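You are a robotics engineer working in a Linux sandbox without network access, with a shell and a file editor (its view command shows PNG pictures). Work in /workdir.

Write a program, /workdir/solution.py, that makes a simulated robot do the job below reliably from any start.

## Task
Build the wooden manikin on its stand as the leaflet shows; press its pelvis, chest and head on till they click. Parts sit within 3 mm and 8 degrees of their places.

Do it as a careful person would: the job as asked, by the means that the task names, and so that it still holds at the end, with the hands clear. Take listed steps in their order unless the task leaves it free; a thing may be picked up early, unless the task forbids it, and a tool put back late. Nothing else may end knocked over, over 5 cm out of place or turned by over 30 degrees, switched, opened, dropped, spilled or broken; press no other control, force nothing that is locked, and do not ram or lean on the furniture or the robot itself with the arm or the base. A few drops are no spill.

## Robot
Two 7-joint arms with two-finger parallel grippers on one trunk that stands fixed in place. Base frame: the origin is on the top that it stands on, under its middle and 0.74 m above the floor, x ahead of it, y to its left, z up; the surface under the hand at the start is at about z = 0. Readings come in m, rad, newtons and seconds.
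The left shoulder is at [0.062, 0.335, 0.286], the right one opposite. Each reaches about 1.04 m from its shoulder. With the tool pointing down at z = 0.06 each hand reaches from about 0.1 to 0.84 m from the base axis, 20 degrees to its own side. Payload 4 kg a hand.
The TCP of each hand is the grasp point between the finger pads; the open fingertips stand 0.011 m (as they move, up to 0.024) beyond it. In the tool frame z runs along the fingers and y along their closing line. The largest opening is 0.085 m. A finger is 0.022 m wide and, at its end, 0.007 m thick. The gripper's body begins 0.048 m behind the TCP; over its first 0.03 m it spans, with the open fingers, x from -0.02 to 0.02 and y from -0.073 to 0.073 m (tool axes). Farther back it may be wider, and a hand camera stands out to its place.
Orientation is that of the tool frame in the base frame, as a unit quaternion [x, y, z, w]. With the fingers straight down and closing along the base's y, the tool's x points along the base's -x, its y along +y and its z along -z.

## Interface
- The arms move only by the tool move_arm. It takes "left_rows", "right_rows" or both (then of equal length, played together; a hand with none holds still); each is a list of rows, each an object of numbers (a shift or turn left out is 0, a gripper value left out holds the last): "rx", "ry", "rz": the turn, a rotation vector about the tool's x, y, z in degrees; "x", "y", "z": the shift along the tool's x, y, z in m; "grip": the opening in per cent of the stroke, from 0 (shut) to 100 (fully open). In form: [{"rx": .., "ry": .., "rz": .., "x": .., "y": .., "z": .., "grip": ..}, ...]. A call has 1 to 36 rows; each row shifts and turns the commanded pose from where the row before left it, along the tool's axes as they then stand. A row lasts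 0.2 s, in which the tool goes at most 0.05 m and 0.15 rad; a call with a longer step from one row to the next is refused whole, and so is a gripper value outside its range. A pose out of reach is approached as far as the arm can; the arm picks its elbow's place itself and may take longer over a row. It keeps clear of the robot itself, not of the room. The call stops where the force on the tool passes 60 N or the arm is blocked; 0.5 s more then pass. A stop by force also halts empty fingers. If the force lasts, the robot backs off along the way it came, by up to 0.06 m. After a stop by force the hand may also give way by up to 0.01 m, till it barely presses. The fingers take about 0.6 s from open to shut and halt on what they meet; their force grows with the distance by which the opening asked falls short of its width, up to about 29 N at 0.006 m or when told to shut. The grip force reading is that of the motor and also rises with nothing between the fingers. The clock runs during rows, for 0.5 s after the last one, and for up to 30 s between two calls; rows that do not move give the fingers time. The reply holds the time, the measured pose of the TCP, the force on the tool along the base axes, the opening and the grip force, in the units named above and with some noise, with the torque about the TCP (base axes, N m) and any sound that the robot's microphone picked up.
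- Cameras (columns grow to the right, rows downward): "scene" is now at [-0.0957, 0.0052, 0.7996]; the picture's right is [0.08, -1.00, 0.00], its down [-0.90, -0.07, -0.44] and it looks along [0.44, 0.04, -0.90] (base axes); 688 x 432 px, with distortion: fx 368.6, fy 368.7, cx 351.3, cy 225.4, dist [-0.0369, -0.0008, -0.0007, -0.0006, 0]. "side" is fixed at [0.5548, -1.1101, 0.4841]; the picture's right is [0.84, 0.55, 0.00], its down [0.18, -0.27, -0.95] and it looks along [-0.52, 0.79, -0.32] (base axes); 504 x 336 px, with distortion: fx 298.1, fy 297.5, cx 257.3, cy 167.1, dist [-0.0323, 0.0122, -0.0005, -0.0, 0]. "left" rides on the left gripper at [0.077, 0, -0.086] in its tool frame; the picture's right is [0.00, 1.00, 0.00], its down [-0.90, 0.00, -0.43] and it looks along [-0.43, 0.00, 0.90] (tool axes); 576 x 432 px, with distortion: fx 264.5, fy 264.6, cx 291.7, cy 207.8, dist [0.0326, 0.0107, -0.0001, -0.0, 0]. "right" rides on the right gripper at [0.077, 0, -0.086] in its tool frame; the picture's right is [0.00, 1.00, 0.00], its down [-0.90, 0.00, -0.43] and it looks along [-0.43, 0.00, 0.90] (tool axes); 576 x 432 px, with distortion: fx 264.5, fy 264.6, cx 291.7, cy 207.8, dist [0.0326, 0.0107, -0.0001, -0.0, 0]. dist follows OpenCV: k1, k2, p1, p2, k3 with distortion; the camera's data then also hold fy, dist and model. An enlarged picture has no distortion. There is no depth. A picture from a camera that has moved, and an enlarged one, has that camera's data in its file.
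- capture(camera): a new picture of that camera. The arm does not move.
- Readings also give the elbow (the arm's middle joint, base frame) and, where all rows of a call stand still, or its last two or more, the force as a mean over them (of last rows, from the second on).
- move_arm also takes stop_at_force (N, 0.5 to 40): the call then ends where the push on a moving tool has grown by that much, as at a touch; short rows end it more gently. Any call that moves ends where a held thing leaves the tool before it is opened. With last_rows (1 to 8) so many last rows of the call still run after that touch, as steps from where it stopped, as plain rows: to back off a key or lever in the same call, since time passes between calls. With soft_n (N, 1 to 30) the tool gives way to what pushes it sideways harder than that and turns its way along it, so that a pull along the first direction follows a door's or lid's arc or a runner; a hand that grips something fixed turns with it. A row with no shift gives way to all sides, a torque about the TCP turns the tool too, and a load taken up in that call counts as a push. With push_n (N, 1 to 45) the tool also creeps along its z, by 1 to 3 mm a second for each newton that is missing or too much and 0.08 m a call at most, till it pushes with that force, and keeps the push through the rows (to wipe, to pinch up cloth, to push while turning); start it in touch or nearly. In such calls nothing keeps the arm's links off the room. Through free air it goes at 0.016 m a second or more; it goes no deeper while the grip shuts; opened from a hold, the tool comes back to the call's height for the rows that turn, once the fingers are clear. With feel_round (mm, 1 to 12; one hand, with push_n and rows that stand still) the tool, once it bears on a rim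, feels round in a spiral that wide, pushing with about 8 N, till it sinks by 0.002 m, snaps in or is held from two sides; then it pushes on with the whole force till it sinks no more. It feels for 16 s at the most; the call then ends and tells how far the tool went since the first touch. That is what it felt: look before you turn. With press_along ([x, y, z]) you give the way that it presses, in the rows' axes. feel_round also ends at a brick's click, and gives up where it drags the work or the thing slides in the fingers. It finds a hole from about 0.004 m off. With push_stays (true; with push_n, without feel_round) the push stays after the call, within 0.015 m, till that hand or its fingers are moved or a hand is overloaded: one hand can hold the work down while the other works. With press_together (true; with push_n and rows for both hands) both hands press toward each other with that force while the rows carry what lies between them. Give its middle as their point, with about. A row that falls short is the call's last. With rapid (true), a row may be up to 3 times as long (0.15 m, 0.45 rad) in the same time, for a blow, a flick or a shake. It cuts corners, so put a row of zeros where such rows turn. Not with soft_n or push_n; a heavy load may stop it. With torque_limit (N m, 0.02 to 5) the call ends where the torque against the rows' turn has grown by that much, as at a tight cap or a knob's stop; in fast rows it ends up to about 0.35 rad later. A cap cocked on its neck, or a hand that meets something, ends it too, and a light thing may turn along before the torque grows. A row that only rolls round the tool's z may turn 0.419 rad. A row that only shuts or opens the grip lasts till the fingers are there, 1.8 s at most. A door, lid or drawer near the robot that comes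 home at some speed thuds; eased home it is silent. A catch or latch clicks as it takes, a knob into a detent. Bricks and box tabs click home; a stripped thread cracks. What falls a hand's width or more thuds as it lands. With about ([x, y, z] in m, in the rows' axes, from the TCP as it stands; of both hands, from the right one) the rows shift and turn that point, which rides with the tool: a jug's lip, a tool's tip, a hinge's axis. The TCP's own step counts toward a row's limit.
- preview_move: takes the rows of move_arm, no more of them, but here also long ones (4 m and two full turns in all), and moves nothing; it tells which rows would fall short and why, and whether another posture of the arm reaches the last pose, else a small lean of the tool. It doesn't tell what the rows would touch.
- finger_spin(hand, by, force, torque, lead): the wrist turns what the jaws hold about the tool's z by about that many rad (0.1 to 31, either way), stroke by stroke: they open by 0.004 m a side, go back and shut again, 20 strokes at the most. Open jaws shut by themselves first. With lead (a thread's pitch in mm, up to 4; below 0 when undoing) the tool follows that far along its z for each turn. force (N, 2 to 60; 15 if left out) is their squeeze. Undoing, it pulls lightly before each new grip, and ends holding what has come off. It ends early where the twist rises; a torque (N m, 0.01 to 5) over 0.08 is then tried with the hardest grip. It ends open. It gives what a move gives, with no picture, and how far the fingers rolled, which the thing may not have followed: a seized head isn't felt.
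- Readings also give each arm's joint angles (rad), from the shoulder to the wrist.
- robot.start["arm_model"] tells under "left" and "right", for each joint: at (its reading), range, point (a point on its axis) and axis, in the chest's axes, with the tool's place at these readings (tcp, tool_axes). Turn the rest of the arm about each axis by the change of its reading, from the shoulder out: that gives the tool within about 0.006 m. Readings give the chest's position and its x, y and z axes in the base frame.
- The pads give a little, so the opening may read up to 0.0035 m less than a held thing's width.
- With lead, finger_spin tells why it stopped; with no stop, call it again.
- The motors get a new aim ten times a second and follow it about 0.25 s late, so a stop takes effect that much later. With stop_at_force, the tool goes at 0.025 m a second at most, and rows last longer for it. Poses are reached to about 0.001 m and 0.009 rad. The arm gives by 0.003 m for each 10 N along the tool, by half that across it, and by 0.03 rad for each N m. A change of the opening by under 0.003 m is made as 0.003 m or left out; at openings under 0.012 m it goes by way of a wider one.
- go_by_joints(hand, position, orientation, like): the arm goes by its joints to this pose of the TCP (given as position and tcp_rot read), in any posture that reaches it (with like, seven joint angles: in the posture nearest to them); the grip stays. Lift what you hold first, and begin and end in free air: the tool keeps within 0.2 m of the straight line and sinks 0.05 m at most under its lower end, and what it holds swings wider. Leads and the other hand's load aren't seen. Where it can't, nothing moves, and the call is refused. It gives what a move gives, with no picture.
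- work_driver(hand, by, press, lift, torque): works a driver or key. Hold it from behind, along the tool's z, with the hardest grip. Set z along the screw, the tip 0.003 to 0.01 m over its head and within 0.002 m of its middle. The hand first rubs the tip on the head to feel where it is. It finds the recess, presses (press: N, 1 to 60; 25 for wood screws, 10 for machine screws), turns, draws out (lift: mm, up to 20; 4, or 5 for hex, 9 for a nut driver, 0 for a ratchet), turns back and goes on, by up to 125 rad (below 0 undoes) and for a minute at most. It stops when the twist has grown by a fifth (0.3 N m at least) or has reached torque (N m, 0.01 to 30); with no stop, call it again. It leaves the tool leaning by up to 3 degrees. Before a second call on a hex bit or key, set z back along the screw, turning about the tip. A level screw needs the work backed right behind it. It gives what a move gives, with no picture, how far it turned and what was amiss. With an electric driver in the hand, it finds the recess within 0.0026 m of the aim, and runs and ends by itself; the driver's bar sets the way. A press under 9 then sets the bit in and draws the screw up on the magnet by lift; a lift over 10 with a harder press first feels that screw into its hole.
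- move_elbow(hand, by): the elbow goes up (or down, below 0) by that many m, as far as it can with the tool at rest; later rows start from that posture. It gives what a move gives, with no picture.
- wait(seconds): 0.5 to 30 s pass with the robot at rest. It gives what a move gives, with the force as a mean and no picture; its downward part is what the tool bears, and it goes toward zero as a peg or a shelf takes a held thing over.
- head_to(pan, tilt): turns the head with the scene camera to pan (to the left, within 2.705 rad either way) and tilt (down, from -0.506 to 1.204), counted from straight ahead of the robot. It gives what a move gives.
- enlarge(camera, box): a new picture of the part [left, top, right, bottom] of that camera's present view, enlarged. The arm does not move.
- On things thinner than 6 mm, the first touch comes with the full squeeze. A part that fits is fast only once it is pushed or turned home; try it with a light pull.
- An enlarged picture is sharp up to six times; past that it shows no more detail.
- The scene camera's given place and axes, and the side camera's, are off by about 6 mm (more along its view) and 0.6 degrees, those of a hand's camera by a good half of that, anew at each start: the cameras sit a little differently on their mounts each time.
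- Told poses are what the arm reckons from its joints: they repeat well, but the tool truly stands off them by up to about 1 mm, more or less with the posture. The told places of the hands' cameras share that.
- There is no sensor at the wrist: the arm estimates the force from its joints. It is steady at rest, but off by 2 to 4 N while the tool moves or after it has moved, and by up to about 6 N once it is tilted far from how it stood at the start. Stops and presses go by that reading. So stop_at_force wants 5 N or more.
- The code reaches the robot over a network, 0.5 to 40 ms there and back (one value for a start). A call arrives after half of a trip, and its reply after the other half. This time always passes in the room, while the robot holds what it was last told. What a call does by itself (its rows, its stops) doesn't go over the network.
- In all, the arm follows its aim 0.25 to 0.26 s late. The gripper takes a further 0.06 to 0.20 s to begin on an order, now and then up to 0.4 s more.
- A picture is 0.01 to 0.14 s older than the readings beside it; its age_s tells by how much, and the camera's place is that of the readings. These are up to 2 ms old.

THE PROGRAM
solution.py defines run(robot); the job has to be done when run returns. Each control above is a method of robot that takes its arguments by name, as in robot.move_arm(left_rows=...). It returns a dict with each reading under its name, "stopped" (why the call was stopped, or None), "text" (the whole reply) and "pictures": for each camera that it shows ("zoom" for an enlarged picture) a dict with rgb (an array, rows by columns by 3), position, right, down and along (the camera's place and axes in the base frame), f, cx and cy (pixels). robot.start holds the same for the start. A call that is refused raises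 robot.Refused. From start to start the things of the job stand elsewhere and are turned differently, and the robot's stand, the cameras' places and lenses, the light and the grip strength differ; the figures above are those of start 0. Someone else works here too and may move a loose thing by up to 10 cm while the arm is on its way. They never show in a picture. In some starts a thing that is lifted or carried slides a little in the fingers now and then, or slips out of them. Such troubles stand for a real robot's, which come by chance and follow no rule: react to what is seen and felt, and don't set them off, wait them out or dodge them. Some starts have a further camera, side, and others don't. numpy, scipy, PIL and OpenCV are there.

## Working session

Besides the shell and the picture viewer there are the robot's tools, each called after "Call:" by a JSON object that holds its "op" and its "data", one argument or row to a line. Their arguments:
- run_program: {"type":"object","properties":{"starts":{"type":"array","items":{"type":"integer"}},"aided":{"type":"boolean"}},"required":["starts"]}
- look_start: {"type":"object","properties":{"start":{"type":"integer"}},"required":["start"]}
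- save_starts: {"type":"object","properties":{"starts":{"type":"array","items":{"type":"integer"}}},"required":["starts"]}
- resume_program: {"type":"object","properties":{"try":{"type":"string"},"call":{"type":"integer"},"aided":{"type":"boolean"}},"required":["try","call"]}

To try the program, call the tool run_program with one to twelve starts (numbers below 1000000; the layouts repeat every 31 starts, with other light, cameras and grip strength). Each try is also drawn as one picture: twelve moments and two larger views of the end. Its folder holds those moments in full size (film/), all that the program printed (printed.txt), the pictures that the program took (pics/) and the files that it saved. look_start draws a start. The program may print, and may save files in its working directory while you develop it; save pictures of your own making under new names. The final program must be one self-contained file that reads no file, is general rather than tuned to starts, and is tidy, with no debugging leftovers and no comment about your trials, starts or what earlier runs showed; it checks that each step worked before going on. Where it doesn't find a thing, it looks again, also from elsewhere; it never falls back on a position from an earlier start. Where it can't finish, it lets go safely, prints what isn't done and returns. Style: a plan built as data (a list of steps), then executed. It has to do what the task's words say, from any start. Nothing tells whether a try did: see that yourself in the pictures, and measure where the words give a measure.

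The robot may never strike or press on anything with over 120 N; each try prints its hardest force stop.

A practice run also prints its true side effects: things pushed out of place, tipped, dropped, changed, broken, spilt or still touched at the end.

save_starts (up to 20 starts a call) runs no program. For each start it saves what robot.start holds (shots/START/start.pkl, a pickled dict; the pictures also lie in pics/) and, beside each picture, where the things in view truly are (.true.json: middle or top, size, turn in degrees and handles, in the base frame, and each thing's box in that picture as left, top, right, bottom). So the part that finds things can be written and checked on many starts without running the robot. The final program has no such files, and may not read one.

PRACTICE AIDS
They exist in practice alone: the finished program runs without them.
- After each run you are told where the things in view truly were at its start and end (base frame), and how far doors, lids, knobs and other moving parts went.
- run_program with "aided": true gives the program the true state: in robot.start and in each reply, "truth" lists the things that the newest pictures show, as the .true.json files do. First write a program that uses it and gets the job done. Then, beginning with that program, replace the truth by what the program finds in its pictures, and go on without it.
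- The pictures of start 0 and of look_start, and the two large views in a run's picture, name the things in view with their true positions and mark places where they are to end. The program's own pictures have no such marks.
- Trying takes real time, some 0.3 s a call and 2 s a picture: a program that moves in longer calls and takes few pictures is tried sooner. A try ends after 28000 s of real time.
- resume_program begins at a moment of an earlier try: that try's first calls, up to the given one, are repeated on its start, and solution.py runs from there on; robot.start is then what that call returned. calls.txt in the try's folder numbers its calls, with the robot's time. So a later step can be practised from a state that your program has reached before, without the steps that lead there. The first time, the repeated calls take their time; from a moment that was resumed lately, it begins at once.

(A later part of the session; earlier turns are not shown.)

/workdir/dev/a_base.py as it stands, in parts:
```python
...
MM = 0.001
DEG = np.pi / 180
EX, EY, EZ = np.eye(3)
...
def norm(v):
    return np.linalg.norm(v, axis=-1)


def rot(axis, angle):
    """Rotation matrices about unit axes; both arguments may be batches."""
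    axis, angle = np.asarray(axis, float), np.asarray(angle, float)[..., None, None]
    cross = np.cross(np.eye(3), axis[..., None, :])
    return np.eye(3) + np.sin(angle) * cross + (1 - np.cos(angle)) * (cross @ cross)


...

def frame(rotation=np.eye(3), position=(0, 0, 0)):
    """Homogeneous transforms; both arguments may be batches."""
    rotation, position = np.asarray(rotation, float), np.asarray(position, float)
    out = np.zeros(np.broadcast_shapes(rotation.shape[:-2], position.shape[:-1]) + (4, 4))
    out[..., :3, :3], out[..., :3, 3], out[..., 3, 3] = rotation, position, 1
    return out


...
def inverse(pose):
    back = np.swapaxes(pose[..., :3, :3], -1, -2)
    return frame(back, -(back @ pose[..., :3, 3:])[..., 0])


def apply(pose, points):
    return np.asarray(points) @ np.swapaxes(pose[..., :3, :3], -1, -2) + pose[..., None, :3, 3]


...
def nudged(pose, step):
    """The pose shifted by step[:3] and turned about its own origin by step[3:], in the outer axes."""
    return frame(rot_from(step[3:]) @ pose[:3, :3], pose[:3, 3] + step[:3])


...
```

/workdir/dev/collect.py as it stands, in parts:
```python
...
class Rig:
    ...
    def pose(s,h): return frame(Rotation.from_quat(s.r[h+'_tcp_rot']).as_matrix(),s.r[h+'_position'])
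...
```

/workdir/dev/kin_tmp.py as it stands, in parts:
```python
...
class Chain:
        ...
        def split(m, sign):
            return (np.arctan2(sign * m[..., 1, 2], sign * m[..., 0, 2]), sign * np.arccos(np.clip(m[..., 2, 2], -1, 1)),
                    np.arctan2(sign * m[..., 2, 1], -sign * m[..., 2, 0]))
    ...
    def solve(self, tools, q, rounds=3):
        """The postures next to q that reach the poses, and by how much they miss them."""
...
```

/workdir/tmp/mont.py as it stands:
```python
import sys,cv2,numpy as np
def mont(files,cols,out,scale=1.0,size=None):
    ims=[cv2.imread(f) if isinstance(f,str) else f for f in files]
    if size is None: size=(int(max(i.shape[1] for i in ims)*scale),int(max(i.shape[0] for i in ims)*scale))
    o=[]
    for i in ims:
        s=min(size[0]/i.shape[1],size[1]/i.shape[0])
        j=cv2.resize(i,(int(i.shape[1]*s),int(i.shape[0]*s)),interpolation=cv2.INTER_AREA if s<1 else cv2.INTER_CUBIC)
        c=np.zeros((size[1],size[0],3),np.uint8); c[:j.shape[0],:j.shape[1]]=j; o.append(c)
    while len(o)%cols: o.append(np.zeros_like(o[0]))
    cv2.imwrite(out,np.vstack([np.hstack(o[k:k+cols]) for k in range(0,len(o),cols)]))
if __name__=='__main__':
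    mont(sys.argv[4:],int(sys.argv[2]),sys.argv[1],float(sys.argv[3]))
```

View /workdir/tmp/m.png

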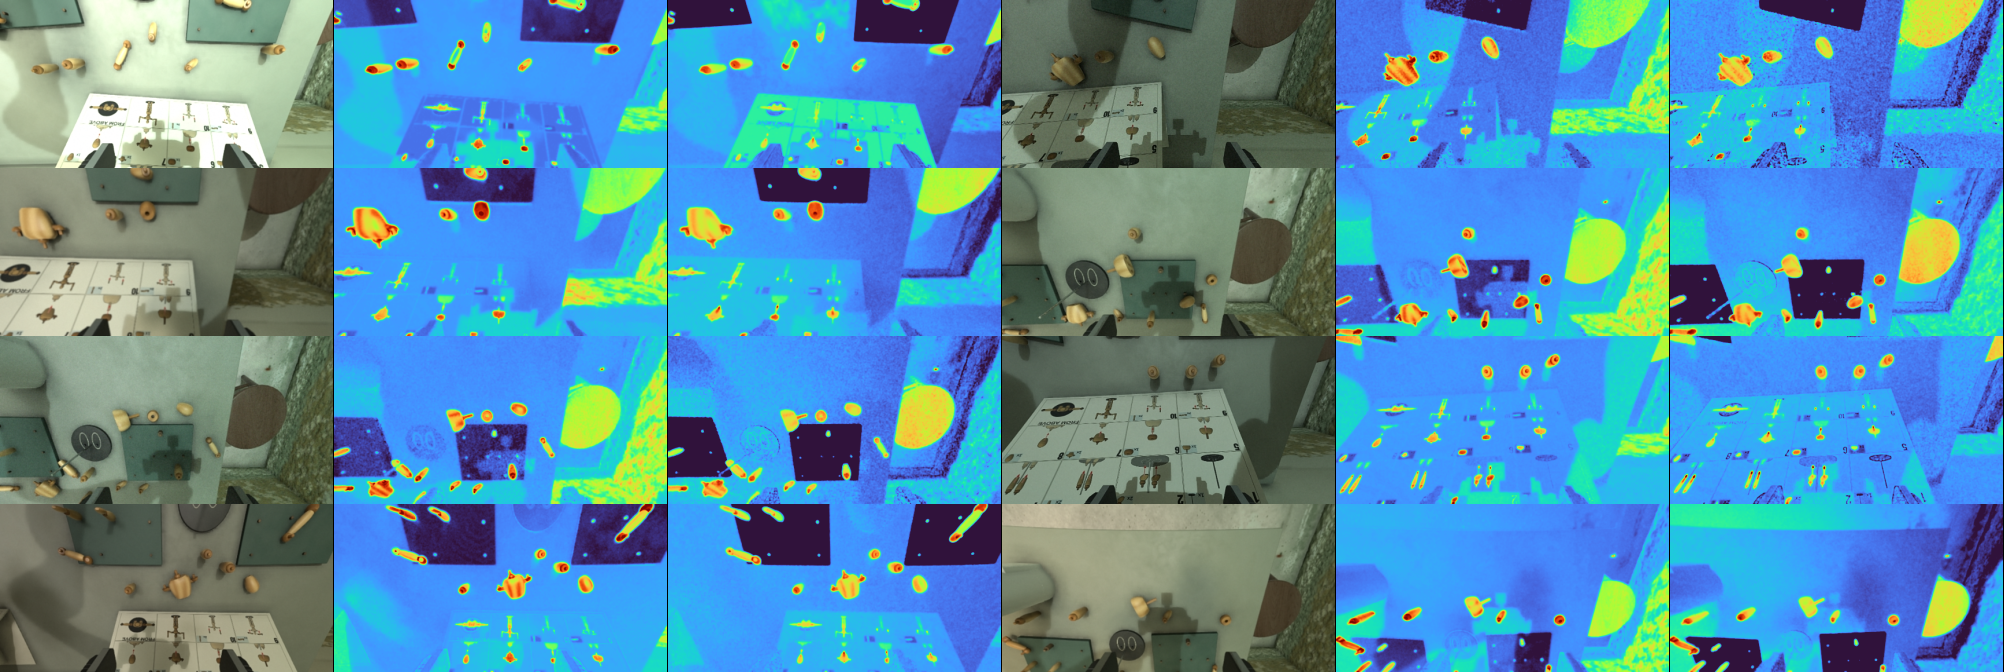

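```bash
cd /workdir; cat > dev/shapefit.py <<'E'
import sys,pickle,time
sys.path.insert(0,'/workdir/tmp')
from mont import mont
from a_base import *
np.set_printoptions(precision=2,suppress=True,linewidth=200)
def told(p): return frame(Rotation.from_matrix(np.c_[p['right'],p['down'],p['along']]).as_matrix(),p['position'])
XX={'left':np.array([-0.747,2.367,-5.906,-0.416,-5.826,5.121])*MM,'right':np.array([1.701,3.255,4.034,-8.439,-3.002,-2.196])*MM}
class V:
    def __init__(s,e,tint):
        p=e['pic']; s.rgb=p['rgb']; s.f=p['f']; s.c=np.array([p['cx'],p['cy']]); s.pose=told(p)@nudged(np.eye(4),XX[e['hand']])
        r,g,b=cv2.split(cv2.GaussianBlur(p['rgb'].astype(np.float32),(0,0),0.8))
        s.soft=np.clip((np.log((r+8)/(b+8))-tint-0.12)/0.32,0,1); s.lin=r-b*np.exp(tint+0.05)
    def project(s,P,pose=None):
        q=apply(inverse(s.pose if pose is None else pose),P); return q[...,:2]/q[...,2:]*s.f+s.c
def samp(im,g): return cv2.remap(im,g[...,0].astype(np.float32),g[...,1].astype(np.float32),cv2.INTER_LINEAR,borderMode=cv2.BORDER_REPLICATE)
def outline(v,pieces,sp=4,others=()):
    blocked=np.zeros(v.soft.shape,np.uint8); I0=[];I1=[];Tt=[];N=[];U=[];base=0;polys=[]
    for k,P in enumerate(list(pieces)+list(others)):
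        uv=v.project(P); idx=cv2.convexHull(uv.astype(np.float32),returnPoints=False)[:,0]; poly=uv[idx]; polys.append(poly)
        cv2.fillConvexPoly(blocked,np.round(poly*16).astype(np.int32),1,shift=4)
        if k>=len(pieces): continue
        e=np.roll(poly,-1,0)-poly; l=norm(e); cum=np.r_[0,np.cumsum(l)]; a=np.arange(sp/2,cum[-1],sp); j=np.searchsorted(cum,a)-1; t=(a-cum[j])/l[j]
        I0.append(idx[j]+base);I1.append(np.roll(idx,-1)[j]+base);Tt.append(t);N.append(np.c_[e[j,1],-e[j,0]]/l[j,None]);U.append(poly[j]+t[:,None]*e[j]); base+=len(P)
    I0,I1,Tt,N,U=map(np.concatenate,(I0,I1,Tt,N,U))
    ok=(samp(blocked,U[:,None]+N[:,None]*np.array([2.5,5])[:,None]).max(1)==0)&(U>5).all(1)&(U<np.array(blocked.shape[::-1])-6).all(1)
    return I0[ok],I1[ok],Tt[ok],N[ok],U[ok],polys
def edges(v,U,N,reach):
    st=np.arange(-reach-5,reach+5.1); g=U[:,None]+st[:,None]*N[:,None]
    so=samp(v.soft,g); li=samp(v.lin,g)
    drop=so[:,1:-5]-so[:,5:-1]; drop=drop[:,2:-2]
    k=np.argmax(drop-0.25*np.abs(st[5:-5])/reach,1); n=np.arange(len(U)); ok=drop[n,k]>0.4
    gr=li[:,:-2]-li[:,2:]   # centred on st[1:-1]
    w=k[:,None]+4+np.arange(-3,4); m=w[n,np.argmax(gr[n[:,None],w],1)]
    a,b,c=gr[n,m-1],gr[n,m],gr[n,m+1]
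    d=st[1:-1][m]+np.clip(0.5*(a-c)/np.minimum(a-2*b+c,-1e-6),-1,1)
    return d,ok&(b>3)
def lathe(profile,sy=1,n=40):
    a=np.arange(n)*2*np.pi/n; p=np.array(profile,float)
    return np.stack([p[:,1:2]*np.cos(a),p[:,1:2]*np.sin(a)*sy,p[:,:1]+0*a],-1).reshape(-1,3)
def ball(z,r,lo,hi,n=9):
    t=np.linspace(np.arcsin(np.clip((lo-z)/r,-1,1)),np.arcsin(np.clip((hi-z)/r,-1,1)),n); return lathe(np.c_[z+r*np.sin(t),r*np.cos(t)])
def peg(z0,z1,r,c,rt): return lathe([(z0,r),(z1-c,r),(z1,rt)])
def bar(z0,z1,h): return np.array([[x,y,z] for x in(-h,h) for y in (-h,h) for z in (z0,z1)],float)
_cache={}
def load(run,tag,skip=()):
    if run not in _cache: _cache[run]=pickle.load(open(f'/workdir/runs/{run}/log.pkl','rb'))
    return [V(e,0.04) for i,e in enumerate(_cache[run]) if e['tag']==tag and i not in skip]
def fit(shape,par,sets,fixed=(),sig=1.5,sched=(25,15,10,6,4,3,3,3,3),upright=False,out='/workdir/tmp/m.png',show=None,others=None,sigs={}):
    """sets: list of [views,pose]"""
    keys=[k for k in par if k not in fixed]; x0=np.array([par[k] for k in keys],float); x=x0.copy()
    S=np.array([sigs.get(k,sig) for k in keys])
    build=lambda x:[P*MM for P in shape(**{**par,**dict(zip(keys,x))})]
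    views=[(v,j) for j,s in enumerate(sets) for v in s[0]]; dv=np.zeros((len(views),6)); base=[v.pose.copy() for v,_ in views]
    nk=len(keys); n=nk+6*len(sets)+6*len(views)
    for it,reach in enumerate(sched):
        P0=build(x); V0=np.concatenate(P0); dV=np.array([(np.concatenate(build(x+1e-3*e))-V0)/1e-3 for e in np.eye(nk)]).reshape(nk,len(V0),3)
        H=np.zeros((n,n));g=np.zeros(n);allr=[]
        for m,(v,j) in enumerate(views):
            T=sets[j][1]
            I0,I1,t,N,U,_=outline(v,[apply(T,P) for P in P0],others=others or ())
            if len(U)<5: continue
            d,ok=edges(v,U,N,reach); I0,I1,t,N,U,d=[a[ok] for a in (I0,I1,t,N,U,d)]
            W=apply(T,V0[I0]*(1-t[:,None])+V0[I1]*t[:,None]); q=apply(inverse(v.pose),W)
            G=np.c_[N,-np.sum(N*q[:,:2],1)/q[:,2]]*(v.f/q[:,2:])@v.pose[:3,:3].T
            J=np.zeros((len(d),n))
            if it>=2: J[:,:nk]=np.einsum('kni,ni->nk',dV[:,I0]*(1-t[:,None])+dV[:,I1]*t[:,None],G@T[:3,:3])
            J[:,nk+6*j:nk+6*j+6]=np.c_[G,np.cross(W-T[:3,3],G)]
            o=nk+6*len(sets)+6*m; J[:,o:o+6]=-np.c_[G,np.cross(W-v.pose[:3,3],G)]
            sc=max(0.5,reach/5); w=1/(1+(d/sc)**2)/(sc*2)**2
            H+=J.T@(J*w[:,None]); g+=J.T@(w*d); allr.append(d)
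        pr=np.r_[1/S**2,np.tile([1e4]*3+[1e10 if upright else 10]*2+[10],len(sets)),np.tile([1/0.0002**2]*3+[1/0.0003**2]*3,len(views))]
        g-=pr*np.r_[x-x0,np.zeros(6*len(sets)),dv.ravel()]
        s=np.linalg.solve(H+np.diag(pr),g); x+=s[:nk]
        for j in range(len(sets)): sets[j][1]=nudged(sets[j][1],s[nk+6*j:nk+6*j+6])
        dv+=s[nk+6*len(sets):].reshape(-1,6)
        for m,(v,j) in enumerate(views): v.pose=nudged(base[m],dv[m])
    r=np.concatenate(allr); sd=np.sqrt(np.diag(np.linalg.inv(H+np.diag(pr))))
    print('n',len(r),'mad',np.median(abs(r)).round(3),'out',(abs(r)>1.5).mean().round(3),'dv',dv.std(0)*1000)
    print(', '.join(f'{k}={a:.2f}'+(f'({b:.1f})' if b>0.15 else '') for k,a,b in zip(keys,x,sd)))
    for s_ in sets: print('pose',s_[1][:3,3]*1000,Rotation.from_matrix(s_[1][:3,:3]).as_euler('ZYX',degrees=True),'low',min(apply(s_[1],P)[:,2].min() for P in build(x)).round(5)*1000)
    ims=[]
    for m,(v,j) in enumerate(views):
        if show is not None and m not in show: continue
        im=np.clip(v.rgb[:,:,::-1]*1.5,0,255).astype(np.uint8).copy()
        I0,I1,t,N,U,polys=outline(v,[apply(sets[j][1],P) for P in build(x)])
        for p in polys: cv2.polylines(im,[np.round(p*16).astype(np.int32)],True,(255,60,0),1,cv2.LINE_AA,4)
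        ims.append(im[:,68:508])
    if out: mont(ims,min(4,len(ims)),out,1.0)
    return {**par,**dict(zip(keys,x))}
def prof(p,name,n): return [(p[f'{name}z{i}'],p[f'{name}r{i}']) for i in range(n)]
def unprof(name,l): return {k:v for i,(z,r) in enumerate(l) for k,v in((f'{name}z{i}',z),(f'{name}r{i}',r))}
def at(c,yaw=0,tilt=np.eye(3),mid=(0,0,0)):
    R=rot(EZ,yaw*DEG)@tilt; return frame(R,np.array(c)-R@np.array(mid)*MM)
E
cat > tmp/f1.py <<'E'
import sys; sys.path.insert(0,'/workdir/dev')
from shapefit import *
def limb(**p): return [lathe(prof(p,'',6)),ball(p['bz'],p['br'],p['z5'],p['bt']),peg(p['bt'],p['top'],p['pr'],p['pc'],p['pt'])]
par=dict(**unprof('',[(0,8),(10,9),(25,10.8),(40,12),(50,11.5),(55,10)]),bz=58,br=9.5,bt=63,top=71,pr=2.7,pc=2.2,pt=1)
print('thigh');fit(limb,par,[[load('004_start0','thigh'),at([0.436,0.01,0.0])]],fixed=('z0',),upright=True,show=(3,6,10,11),out='tmp/a.png',sigs={f'z{i}':4 for i in range(6)})
par=dict(**unprof('',[(0,6.5),(10,7.3),(25,8.8),(40,10),(49,9.5),(53,8)]),bz=57,br=8.3,bt=62,top=71,pr=2.6,pc=1.2,pt=1.5)
print('shin');fit(limb,par,[[load('005_start0','shin'),at([0.375,-0.266,0.0])]],fixed=('z0',),upright=True,show=(3,6,9,10),out='tmp/b.png',sigs={f'z{i}':4 for i in range(6)})
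print('waist');fit(lambda **p:[ball(p['bz'],p['br'],0,p['bt'])],dict(bz=9,br=14.5,bt=18),[[load('004_start0','waist'),at([0.163,0.005,0.0])]],upright=True,show=(0,3,5,6),out='tmp/c.png')
cv2.imwrite('tmp/m.png',np.vstack([cv2.imread(f'tmp/{a}.png') for a in 'abc']))
E
python3 tmp/f1.py
```

```text
thigh
n 1958 mad 0.14 out 0.015 dv [0.2  0.12 0.1  0.05 0.07 0.04]
r0=8.18, z1=10.00(4.0), r1=9.00(1.5), z2=28.03(0.8), r2=11.00, z3=41.40(0.3), r3=11.72, z4=49.17(0.3), r4=11.01, z5=55.71(0.8), r5=9.09(0.3), bz=57.32, br=9.31, bt=62.69, top=70.63(0.2), pr=2.95, pc=1.89(0.2), pt=1.12(0.2)
pose [437.18  10.52  -0.04] [1.34 0.   0.  ] low -0.04
shin
n 1771 mad 0.182 out 0.029 dv [0.13 0.12 0.09 0.06 0.08 0.04]
r0=6.58, z1=10.00(4.0), r1=7.30(1.5), z2=29.50(1.4), r2=9.51, z3=38.08(0.3), r3=10.13, z4=45.50(0.5), r4=9.62, z5=53.45(0.3), r5=8.13, bz=55.72, br=8.85, bt=61.14, top=71.10, pr=2.94, pc=1.21, pt=1.74(0.2)
pose [ 374.55 -266.1    -0.7 ] [ 0.43 -0.    0.  ] low -0.7
waist
n 1185 mad 0.203 out 0.041 dv [0.13 0.22 0.16 0.1  0.05 0.05]
bz=9.25, br=15.31, bt=18.21
pose [164.2    5.7    0.09] [-0.27 -0.    0.  ] low 0.09000000000000001
```

View /workdir/tmp/m.png

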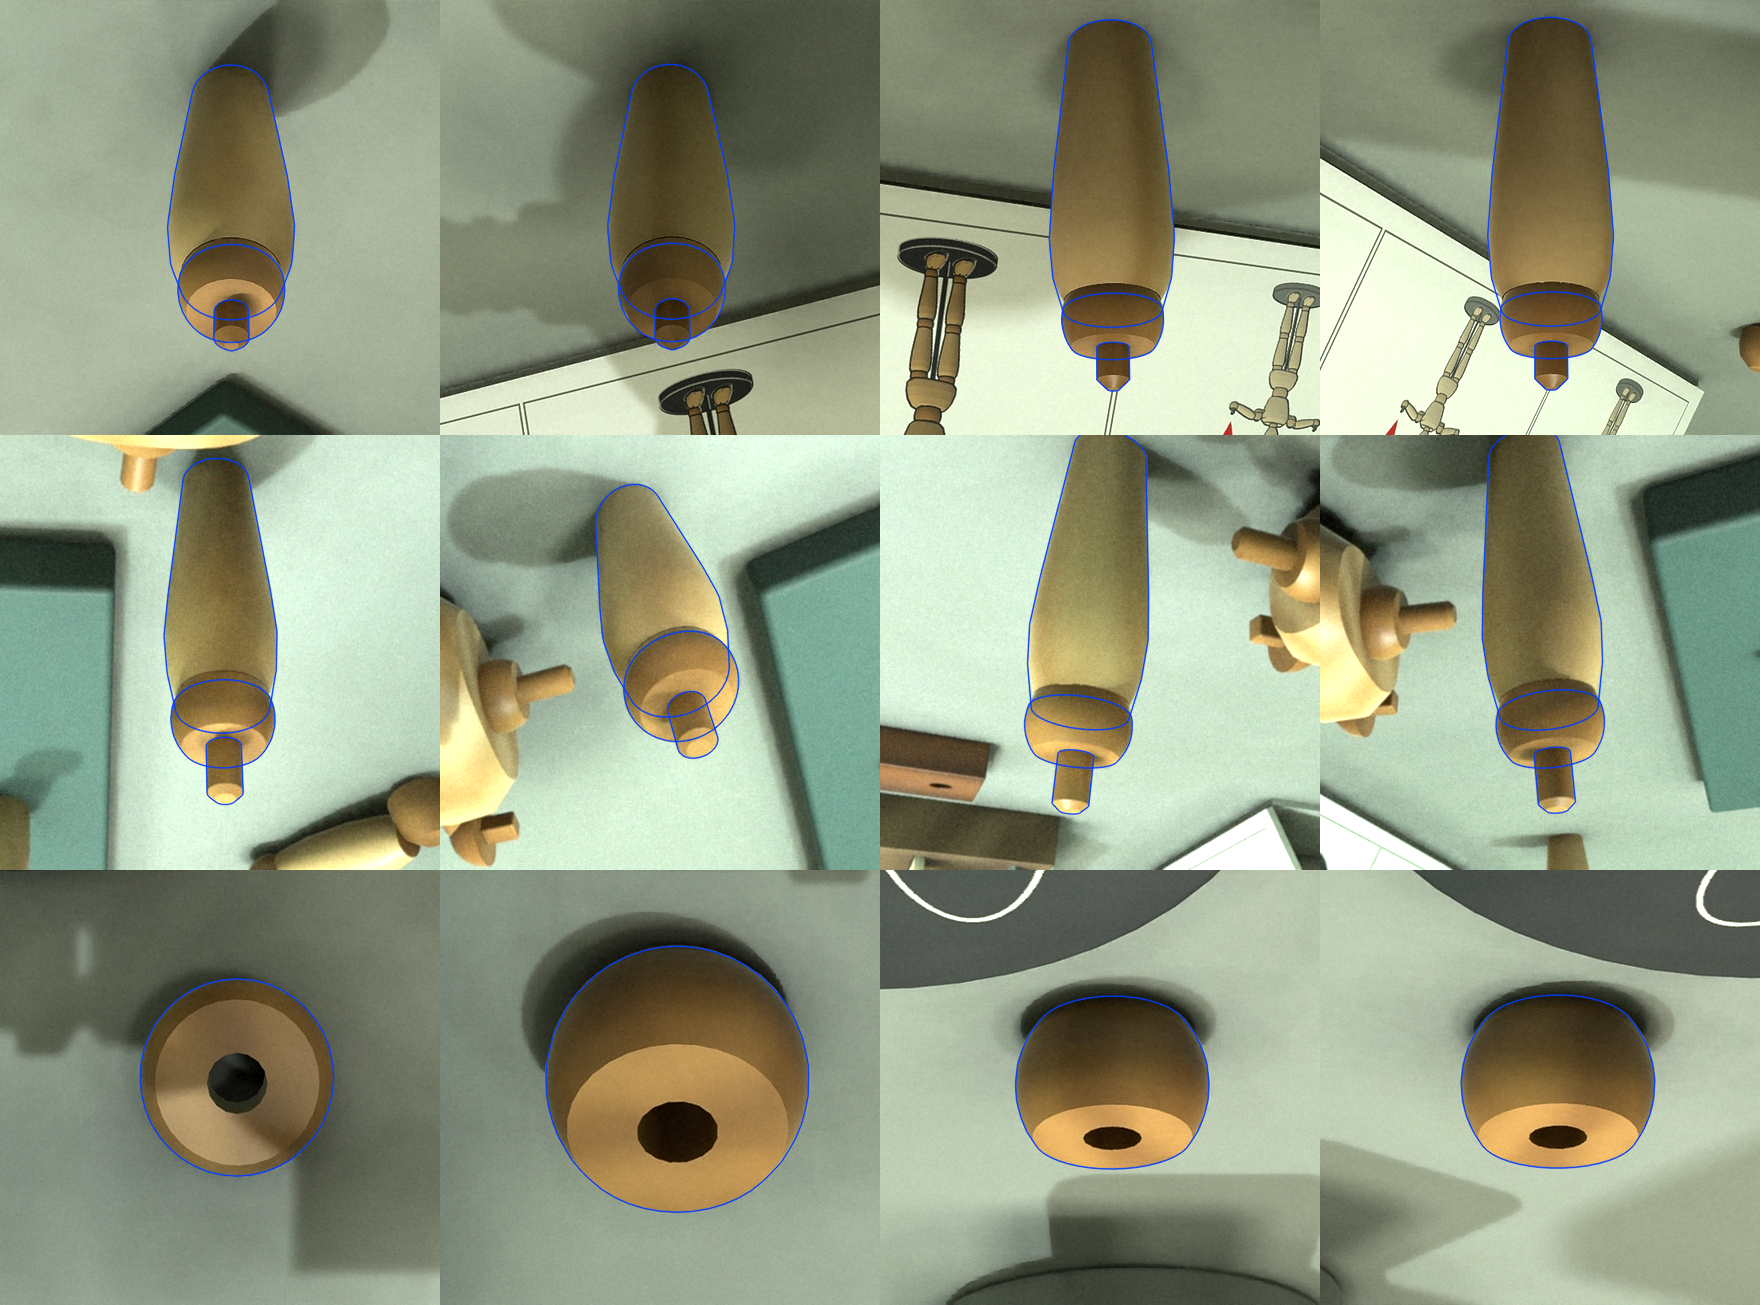

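```bash
cd /workdir; cat > tmp/f2.py <<'E'
import sys; sys.path.insert(0,'/workdir/dev')
from shapefit import *
Z=lambda n,nm='':{f'{nm}z{i}':3 for i in range(n)}
sch=(40,30,20,12,8,6,4,3,3,3,3,3)
print('head')
par=unprof('',[(0,7),(4,10),(11,13),(19,14.6),(28,15),(36,12),(41,7.5),(44,2)])
d=np.array([np.cos(33*DEG),np.sin(33*DEG),0])
best=None
# axis: bottom points to azimuth ~ 320 deg
T=at([0.344,0.3945,0.014],0,rot(EZ,140*DEG)@rot(EY,80*DEG),(0,0,22))
fit(lambda **p:[lathe(prof(p,'',8))],par,[[load('004_start0','head'),T]],fixed=('z0',),show=(0,4,11,14),out='tmp/a.png',sigs=Z(8),sched=sch)
print('pelvis')
par=dict(**unprof('',[(0,27),(3,29),(12,28.5),(22,25.5),(29,21),(33,15)]),sy=0.55,h=2.5,top=63)
T=at([0.288,0.2365,0.027],97,rot(EX,99*DEG),(0,0,31.5))
fit(lambda **p:[lathe(prof(p,'',6),p['sy'],64),bar(p['z5'],p['top'],p['h'])],par,[[load('004_start0','pelvis'),T]],fixed=('z0',),show=(0,2,5,9),out='tmp/b.png',sigs={**Z(6),'sy':0.1},sched=sch)
print('chest')
def chest(**p):
    o=[lathe(prof(p,'',6),p['sy'],64),ball(p['nz'],p['nr'],p['z5'],p['nt']),peg(p['nt'],p['top'],p['pr'],p['pc'],p['pt'])]
    for s in (1,-1):
        o+=[ball(p['st']+p['sd'],p['sr'],p['st']+p['sd']-p['sr']*0.98,p['st'])+[s*p['sx'],0,0],bar(p['st'],p['sp'],p['h'])+[s*p['sx'],0,0],lathe([(s*24,p['ar']),(s*(p['sx']-4),p['ar'])])[:,[2,1,0]]+[0,0,p['az']]]
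    return o
par=dict(**unprof('',[(0,17),(4,20.5),(20,25.5),(36,28),(47,27),(54,20)]),sy=0.6,nz=56,nr=7,nt=60,top=71,pr=2.9,pc=1.2,pt=1.7,sx=38,st=39,sd=0,sr=9,sp=48,h=2.5,ar=4,az=34)
T=at([0.4302,-0.2547,0.0165],-97,rot(EX,84*DEG),(0,0,35.5))
fit(chest,par,[[load('005_start0','chest'),T]],fixed=('z0',),show=(0,3,7,9),out='tmp/c.png',sigs={**Z(6),'sy':0.1},sched=sch)
cv2.imwrite('tmp/m.png',np.vstack([cv2.imread(f'tmp/{a}.png') for a in 'abc']))
E
python3 tmp/f2.py
```

```text
head
n 3118 mad 0.157 out 0.007 dv [0.12 0.14 0.12 0.04 0.04 0.03]
r0=6.42, z1=4.02, r1=9.40, z2=12.01, r2=12.70, z3=23.82, r3=14.68, z4=32.73(0.2), r4=13.73, z5=32.92(0.2), r5=13.65, z6=39.78, r6=9.75, z7=43.28, r7=3.97
pose [360.35 381.36  10.59] [163.29  79.27  21.44] low 0.19
pelvis
n 2884 mad 0.577 out 0.263 dv [0.11 0.16 0.16 0.06 0.06 0.05]
r0=26.29, z1=4.14, r1=29.47, z2=11.62(0.3), r2=29.45, z3=22.66(0.2), r3=26.46, z4=31.01, r4=21.01, z5=32.72, r5=17.33(0.2), sy=0.60, h=2.84, top=62.45
pose [257.5  233.16  31.45] [96.5  -2.6  98.51] low 12.14
chest
n 2989 mad 0.432 out 0.137 dv [0.14 0.14 0.12 0.06 0.06 0.06]
r0=16.29, z1=3.77(0.2), r1=20.00, z2=19.35(0.7), r2=24.90(0.2), z3=35.79(0.5), r3=28.23, z4=46.37, r4=26.98, z5=52.82, r5=20.10, sy=0.66, nz=55.01(0.2), nr=7.75, nt=59.74, top=71.15, pr=2.84, pc=1.24, pt=1.71, sx=37.92, st=37.87, sd=0.07, sr=8.84, sp=46.27, h=2.50, ar=4.06, az=32.95
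pose [ 465.54 -259.64   11.96] [-97.43   3.12  83.35] low -2.37
```

View /workdir/tmp/m.png

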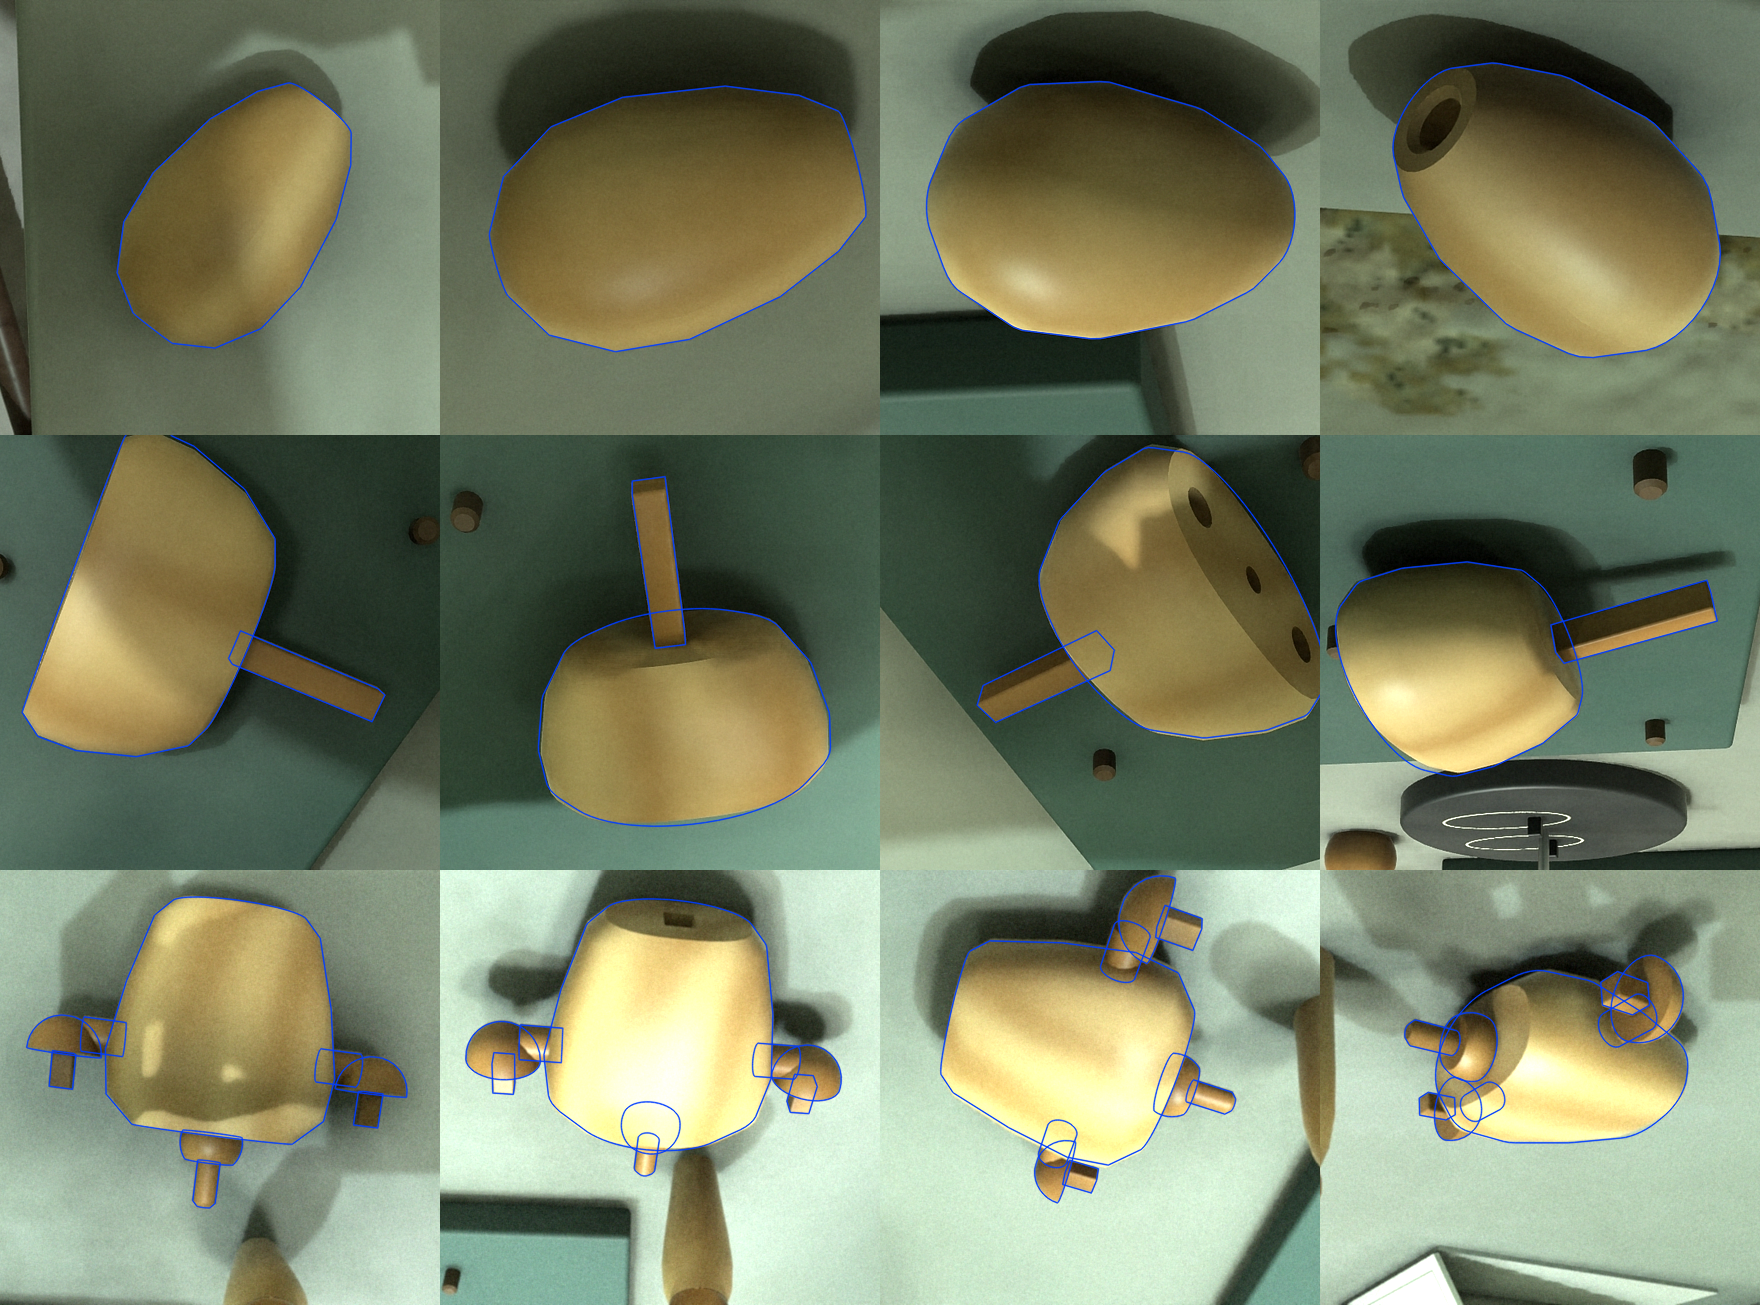

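```bash
cd /workdir; cat >> dev/shapefit.py <<'E'
def loft(rings,e=2,n=64):
    a=np.arange(n)*2*np.pi/n; p=np.array(rings,float); c,s=np.cos(a),np.sin(a)
    c,s=np.sign(c)*abs(c)**(2/e),np.sign(s)*abs(s)**(2/e)
    return np.stack([p[:,1:2]*c,p[:,2:3]*s,p[:,:1]+0*a],-1).reshape(-1,3)
def rings(p,n,nm=''): return [(p[f'{nm}z{i}'],p[f'{nm}a{i}'],p[f'{nm}b{i}']) for i in range(n)]
def unrings(l,nm=''): return {k:v for i,(z,a,b) in enumerate(l) for k,v in((f'{nm}z{i}',z),(f'{nm}a{i}',a),(f'{nm}b{i}',b))}
def rbar(z0,z1,h,c):
    q=[(sx*a,sy*b) for sx in(1,-1) for sy in(1,-1) for a,b in((h,h-c),(h-c,h))]
    return np.array([[x,y,z] for x,y in q for z in (z0,z1-c)]+[[sx*(h-c),sy*(h-c),z1] for sx in(1,-1) for sy in(1,-1)],float)
E
cat > tmp/f2.py <<'E'
import sys; sys.path.insert(0,'/workdir/dev')
from shapefit import *
Z=lambda n,nm='':{f'{nm}z{i}':2 for i in range(n)}
sch=(40,30,20,12,8,6,4,3,3,3,3,3,3,3)
print('head')
par=unprof('',[(0,6.4),(4,9.4),(12,12.7),(24,14.7),(33,13.7),(40,9.7),(43.3,4),(44,0.01)])
T=at([0.344,0.3945,0.014],0,rot(EZ,140*DEG)@rot(EY,80*DEG),(0,0,22))
fit(lambda **p:[lathe(prof(p,'',8))],par,[[load('004_start0','head'),T]],fixed=('z0','r7'),show=(0,4,11,14),out=None,sigs=Z(8),sched=sch)
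print('pelvis')
par=dict(**unrings([(0,26,14),(4,29,16),(12,29,16),(23,26,15),(31,21,12.5),(33,17,11)]),e=2.4,h=2.9,c=0.4,top=63)
T=at([0.288,0.2365,0.027],97,rot(EX,99*DEG),(0,0,31.5))
fit(lambda **p:[loft(rings(p,6),p['e']),rbar(p['z5'],p['top'],p['h'],p['c'])],par,[[load('004_start0','pelvis'),T]],fixed=('z0',),show=(0,2,5,9),out='tmp/a.png',sigs={**Z(6),'c':0.3},sched=sch)
print('chest')
def chest(**p):
    o=[loft(rings(p,6),p['e']),ball(p['nz'],p['nr'],p['z5'],p['nt']),peg(p['nt'],p['top'],p['pr'],p['pc'],p['pt'])]
    for s in (1,-1):
        o+=[ball(p['st']+p['sd'],p['sr'],p['st']+p['sd']-p['sr']*0.99,p['st'])+[s*p['sx'],0,0],rbar(p['st'],p['sp'],p['h'],p['c'])+[s*p['sx'],0,0],lathe([(s*24,p['ar']),(s*(p['sx']-4),p['ar'])])[:,[2,1,0]]+[0,0,p['az']]]
    return o
par=dict(**unrings([(0,16,11),(4,20,13),(20,25,16),(36,28,17),(46,27,16),(53,20,12)]),e=2.4,nz=55,nr=7.7,nt=60,top=71,pr=2.9,pc=1.2,pt=1.7,sx=38,st=38,sd=0,sr=9,sp=46.3,h=2.6,c=0.4,ar=4,az=33)
T=at([0.4302,-0.2547,0.0165],-97,rot(EX,84*DEG),(0,0,35.5))
fit(chest,par,[[load('005_start0','chest'),T]],fixed=('z0',),show=(0,3,7,9),out='tmp/b.png',sigs={**Z(6),'c':0.3},sched=sch)
print('upper')
def upper(**p):
    body=lathe(prof(p,'b',5))[:,[2,1,0]]@rot(EY,-p['ang']*DEG).T+[0,0,p['bh']]
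    return [lathe(prof(p,'',5)),body,ball(p['ez'],p['er'],p['ez']-p['er']*0.99,p['et'],14)+[p['ex'],0,0],peg(p['et'],p['top'],p['pr'],p['pc'],p['pt'])+[p['ex'],0,0]]
par=dict(**unprof('',[(0,8.5),(4,9),(9,8.3),(12.5,6.5),(15,4)]),**unprof('b',[(8,6),(14,7.6),(22,8),(38,7),(49,5.5)]),ang=-11,bh=8.5,ex=55,ez=-3.5,er=8,et=1,top=11,pr=2.9,pc=1.2,pt=1.7)
sets=[[load('004_start0','upper'),at([0.4313,0.2025,0.008],-179,rot(EY,-12*DEG),(27,0,1.5))],[load('005_start0','upper'),at([0.2322,-0.3077,0.0075],137,rot(EY,-12*DEG),(27,0,1.5))]]
fit(upper,par,sets,fixed=('z0',),show=(9,18,0,15),out='tmp/c.png',sigs={**Z(5),**Z(5,'b'),'ang':4},sched=sch)
cv2.imwrite('tmp/m.png',np.vstack([cv2.imread(f'tmp/{a}.png') for a in 'abc']))
E
python3 tmp/f2.py
```

```text
head
n 3125 mad 0.162 out 0.015 dv [0.12 0.14 0.1  0.04 0.04 0.03]
r0=6.41, z1=4.04, r1=9.41, z2=11.95, r2=12.68, z3=23.88, r3=14.68, z4=32.80, r4=13.71, z5=39.80, r5=9.74, z6=43.28, r6=3.97, z7=43.79
pose [360.35 381.36  10.58] [140.79  80.01  -0.7 ] low 0.17
pelvis
n 2924 mad 0.127 out 0.019 dv [0.13 0.1  0.14 0.06 0.06 0.03]
a0=25.85, b0=14.21, z1=3.98, a1=28.83, b1=15.89, z2=11.83(0.2), a2=28.84, b2=15.89, z3=22.89, a3=25.85, b3=14.25, z4=30.80, a4=20.92, b4=11.51, z5=32.85, a5=16.84, b5=9.41, e=2.56, h=2.96, c=0.32, top=62.61
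pose [257.46 233.08  31.57] [96.51 -2.8  98.61] low 13.92
chest
n 3000 mad 0.194 out 0.048 dv [0.15 0.14 0.1  0.05 0.06 0.05]
a0=15.75, b0=9.62, z1=4.06, a1=19.80, b1=12.10, z2=20.10(0.5), a2=24.84, b2=15.08, z3=36.01(0.4), a3=27.90, b3=16.73, z4=45.99, a4=26.81, b4=15.99(0.2), z5=52.96, a5=19.83, b5=12.05, e=2.60, nz=55.16(0.2), nr=7.76, nt=59.87, top=71.28, pr=2.84, pc=1.23, pt=1.73, sx=37.90, st=38.00, sd=0.10, sr=8.86, sp=46.48, h=2.60, c=0.30, ar=4.06, az=33.10
pose [ 465.66 -259.62   11.92] [-97.41   3.12  83.34] low -0.87
upper
n 4384 mad 0.186 out 0.032 dv [0.19 0.13 0.13 0.07 0.09 0.06]
r0=8.90, z1=4.95(0.2), r1=8.81, z2=9.24(0.4), r2=7.83, z3=9.51, r3=7.73, z4=13.60, r4=3.92, bz0=8.02, br0=5.43, bz1=13.98, br1=7.40, bz2=25.91(0.2), br2=8.08, bz3=40.63(0.3), br3=7.21, bz4=50.47(0.2), br4=5.63, ang=-19.12, bh=11.30, ex=54.79, ez=-4.32, er=8.30, et=1.18, top=11.02(0.2), pr=2.93, pc=1.22, pt=1.76(0.2)
pose [457.44 202.73   1.41] [-178.95  -11.73   -3.08] low -0.45
pose [ 251.13 -325.98    1.16] [136.85 -11.69  -2.94] low -0.69
```

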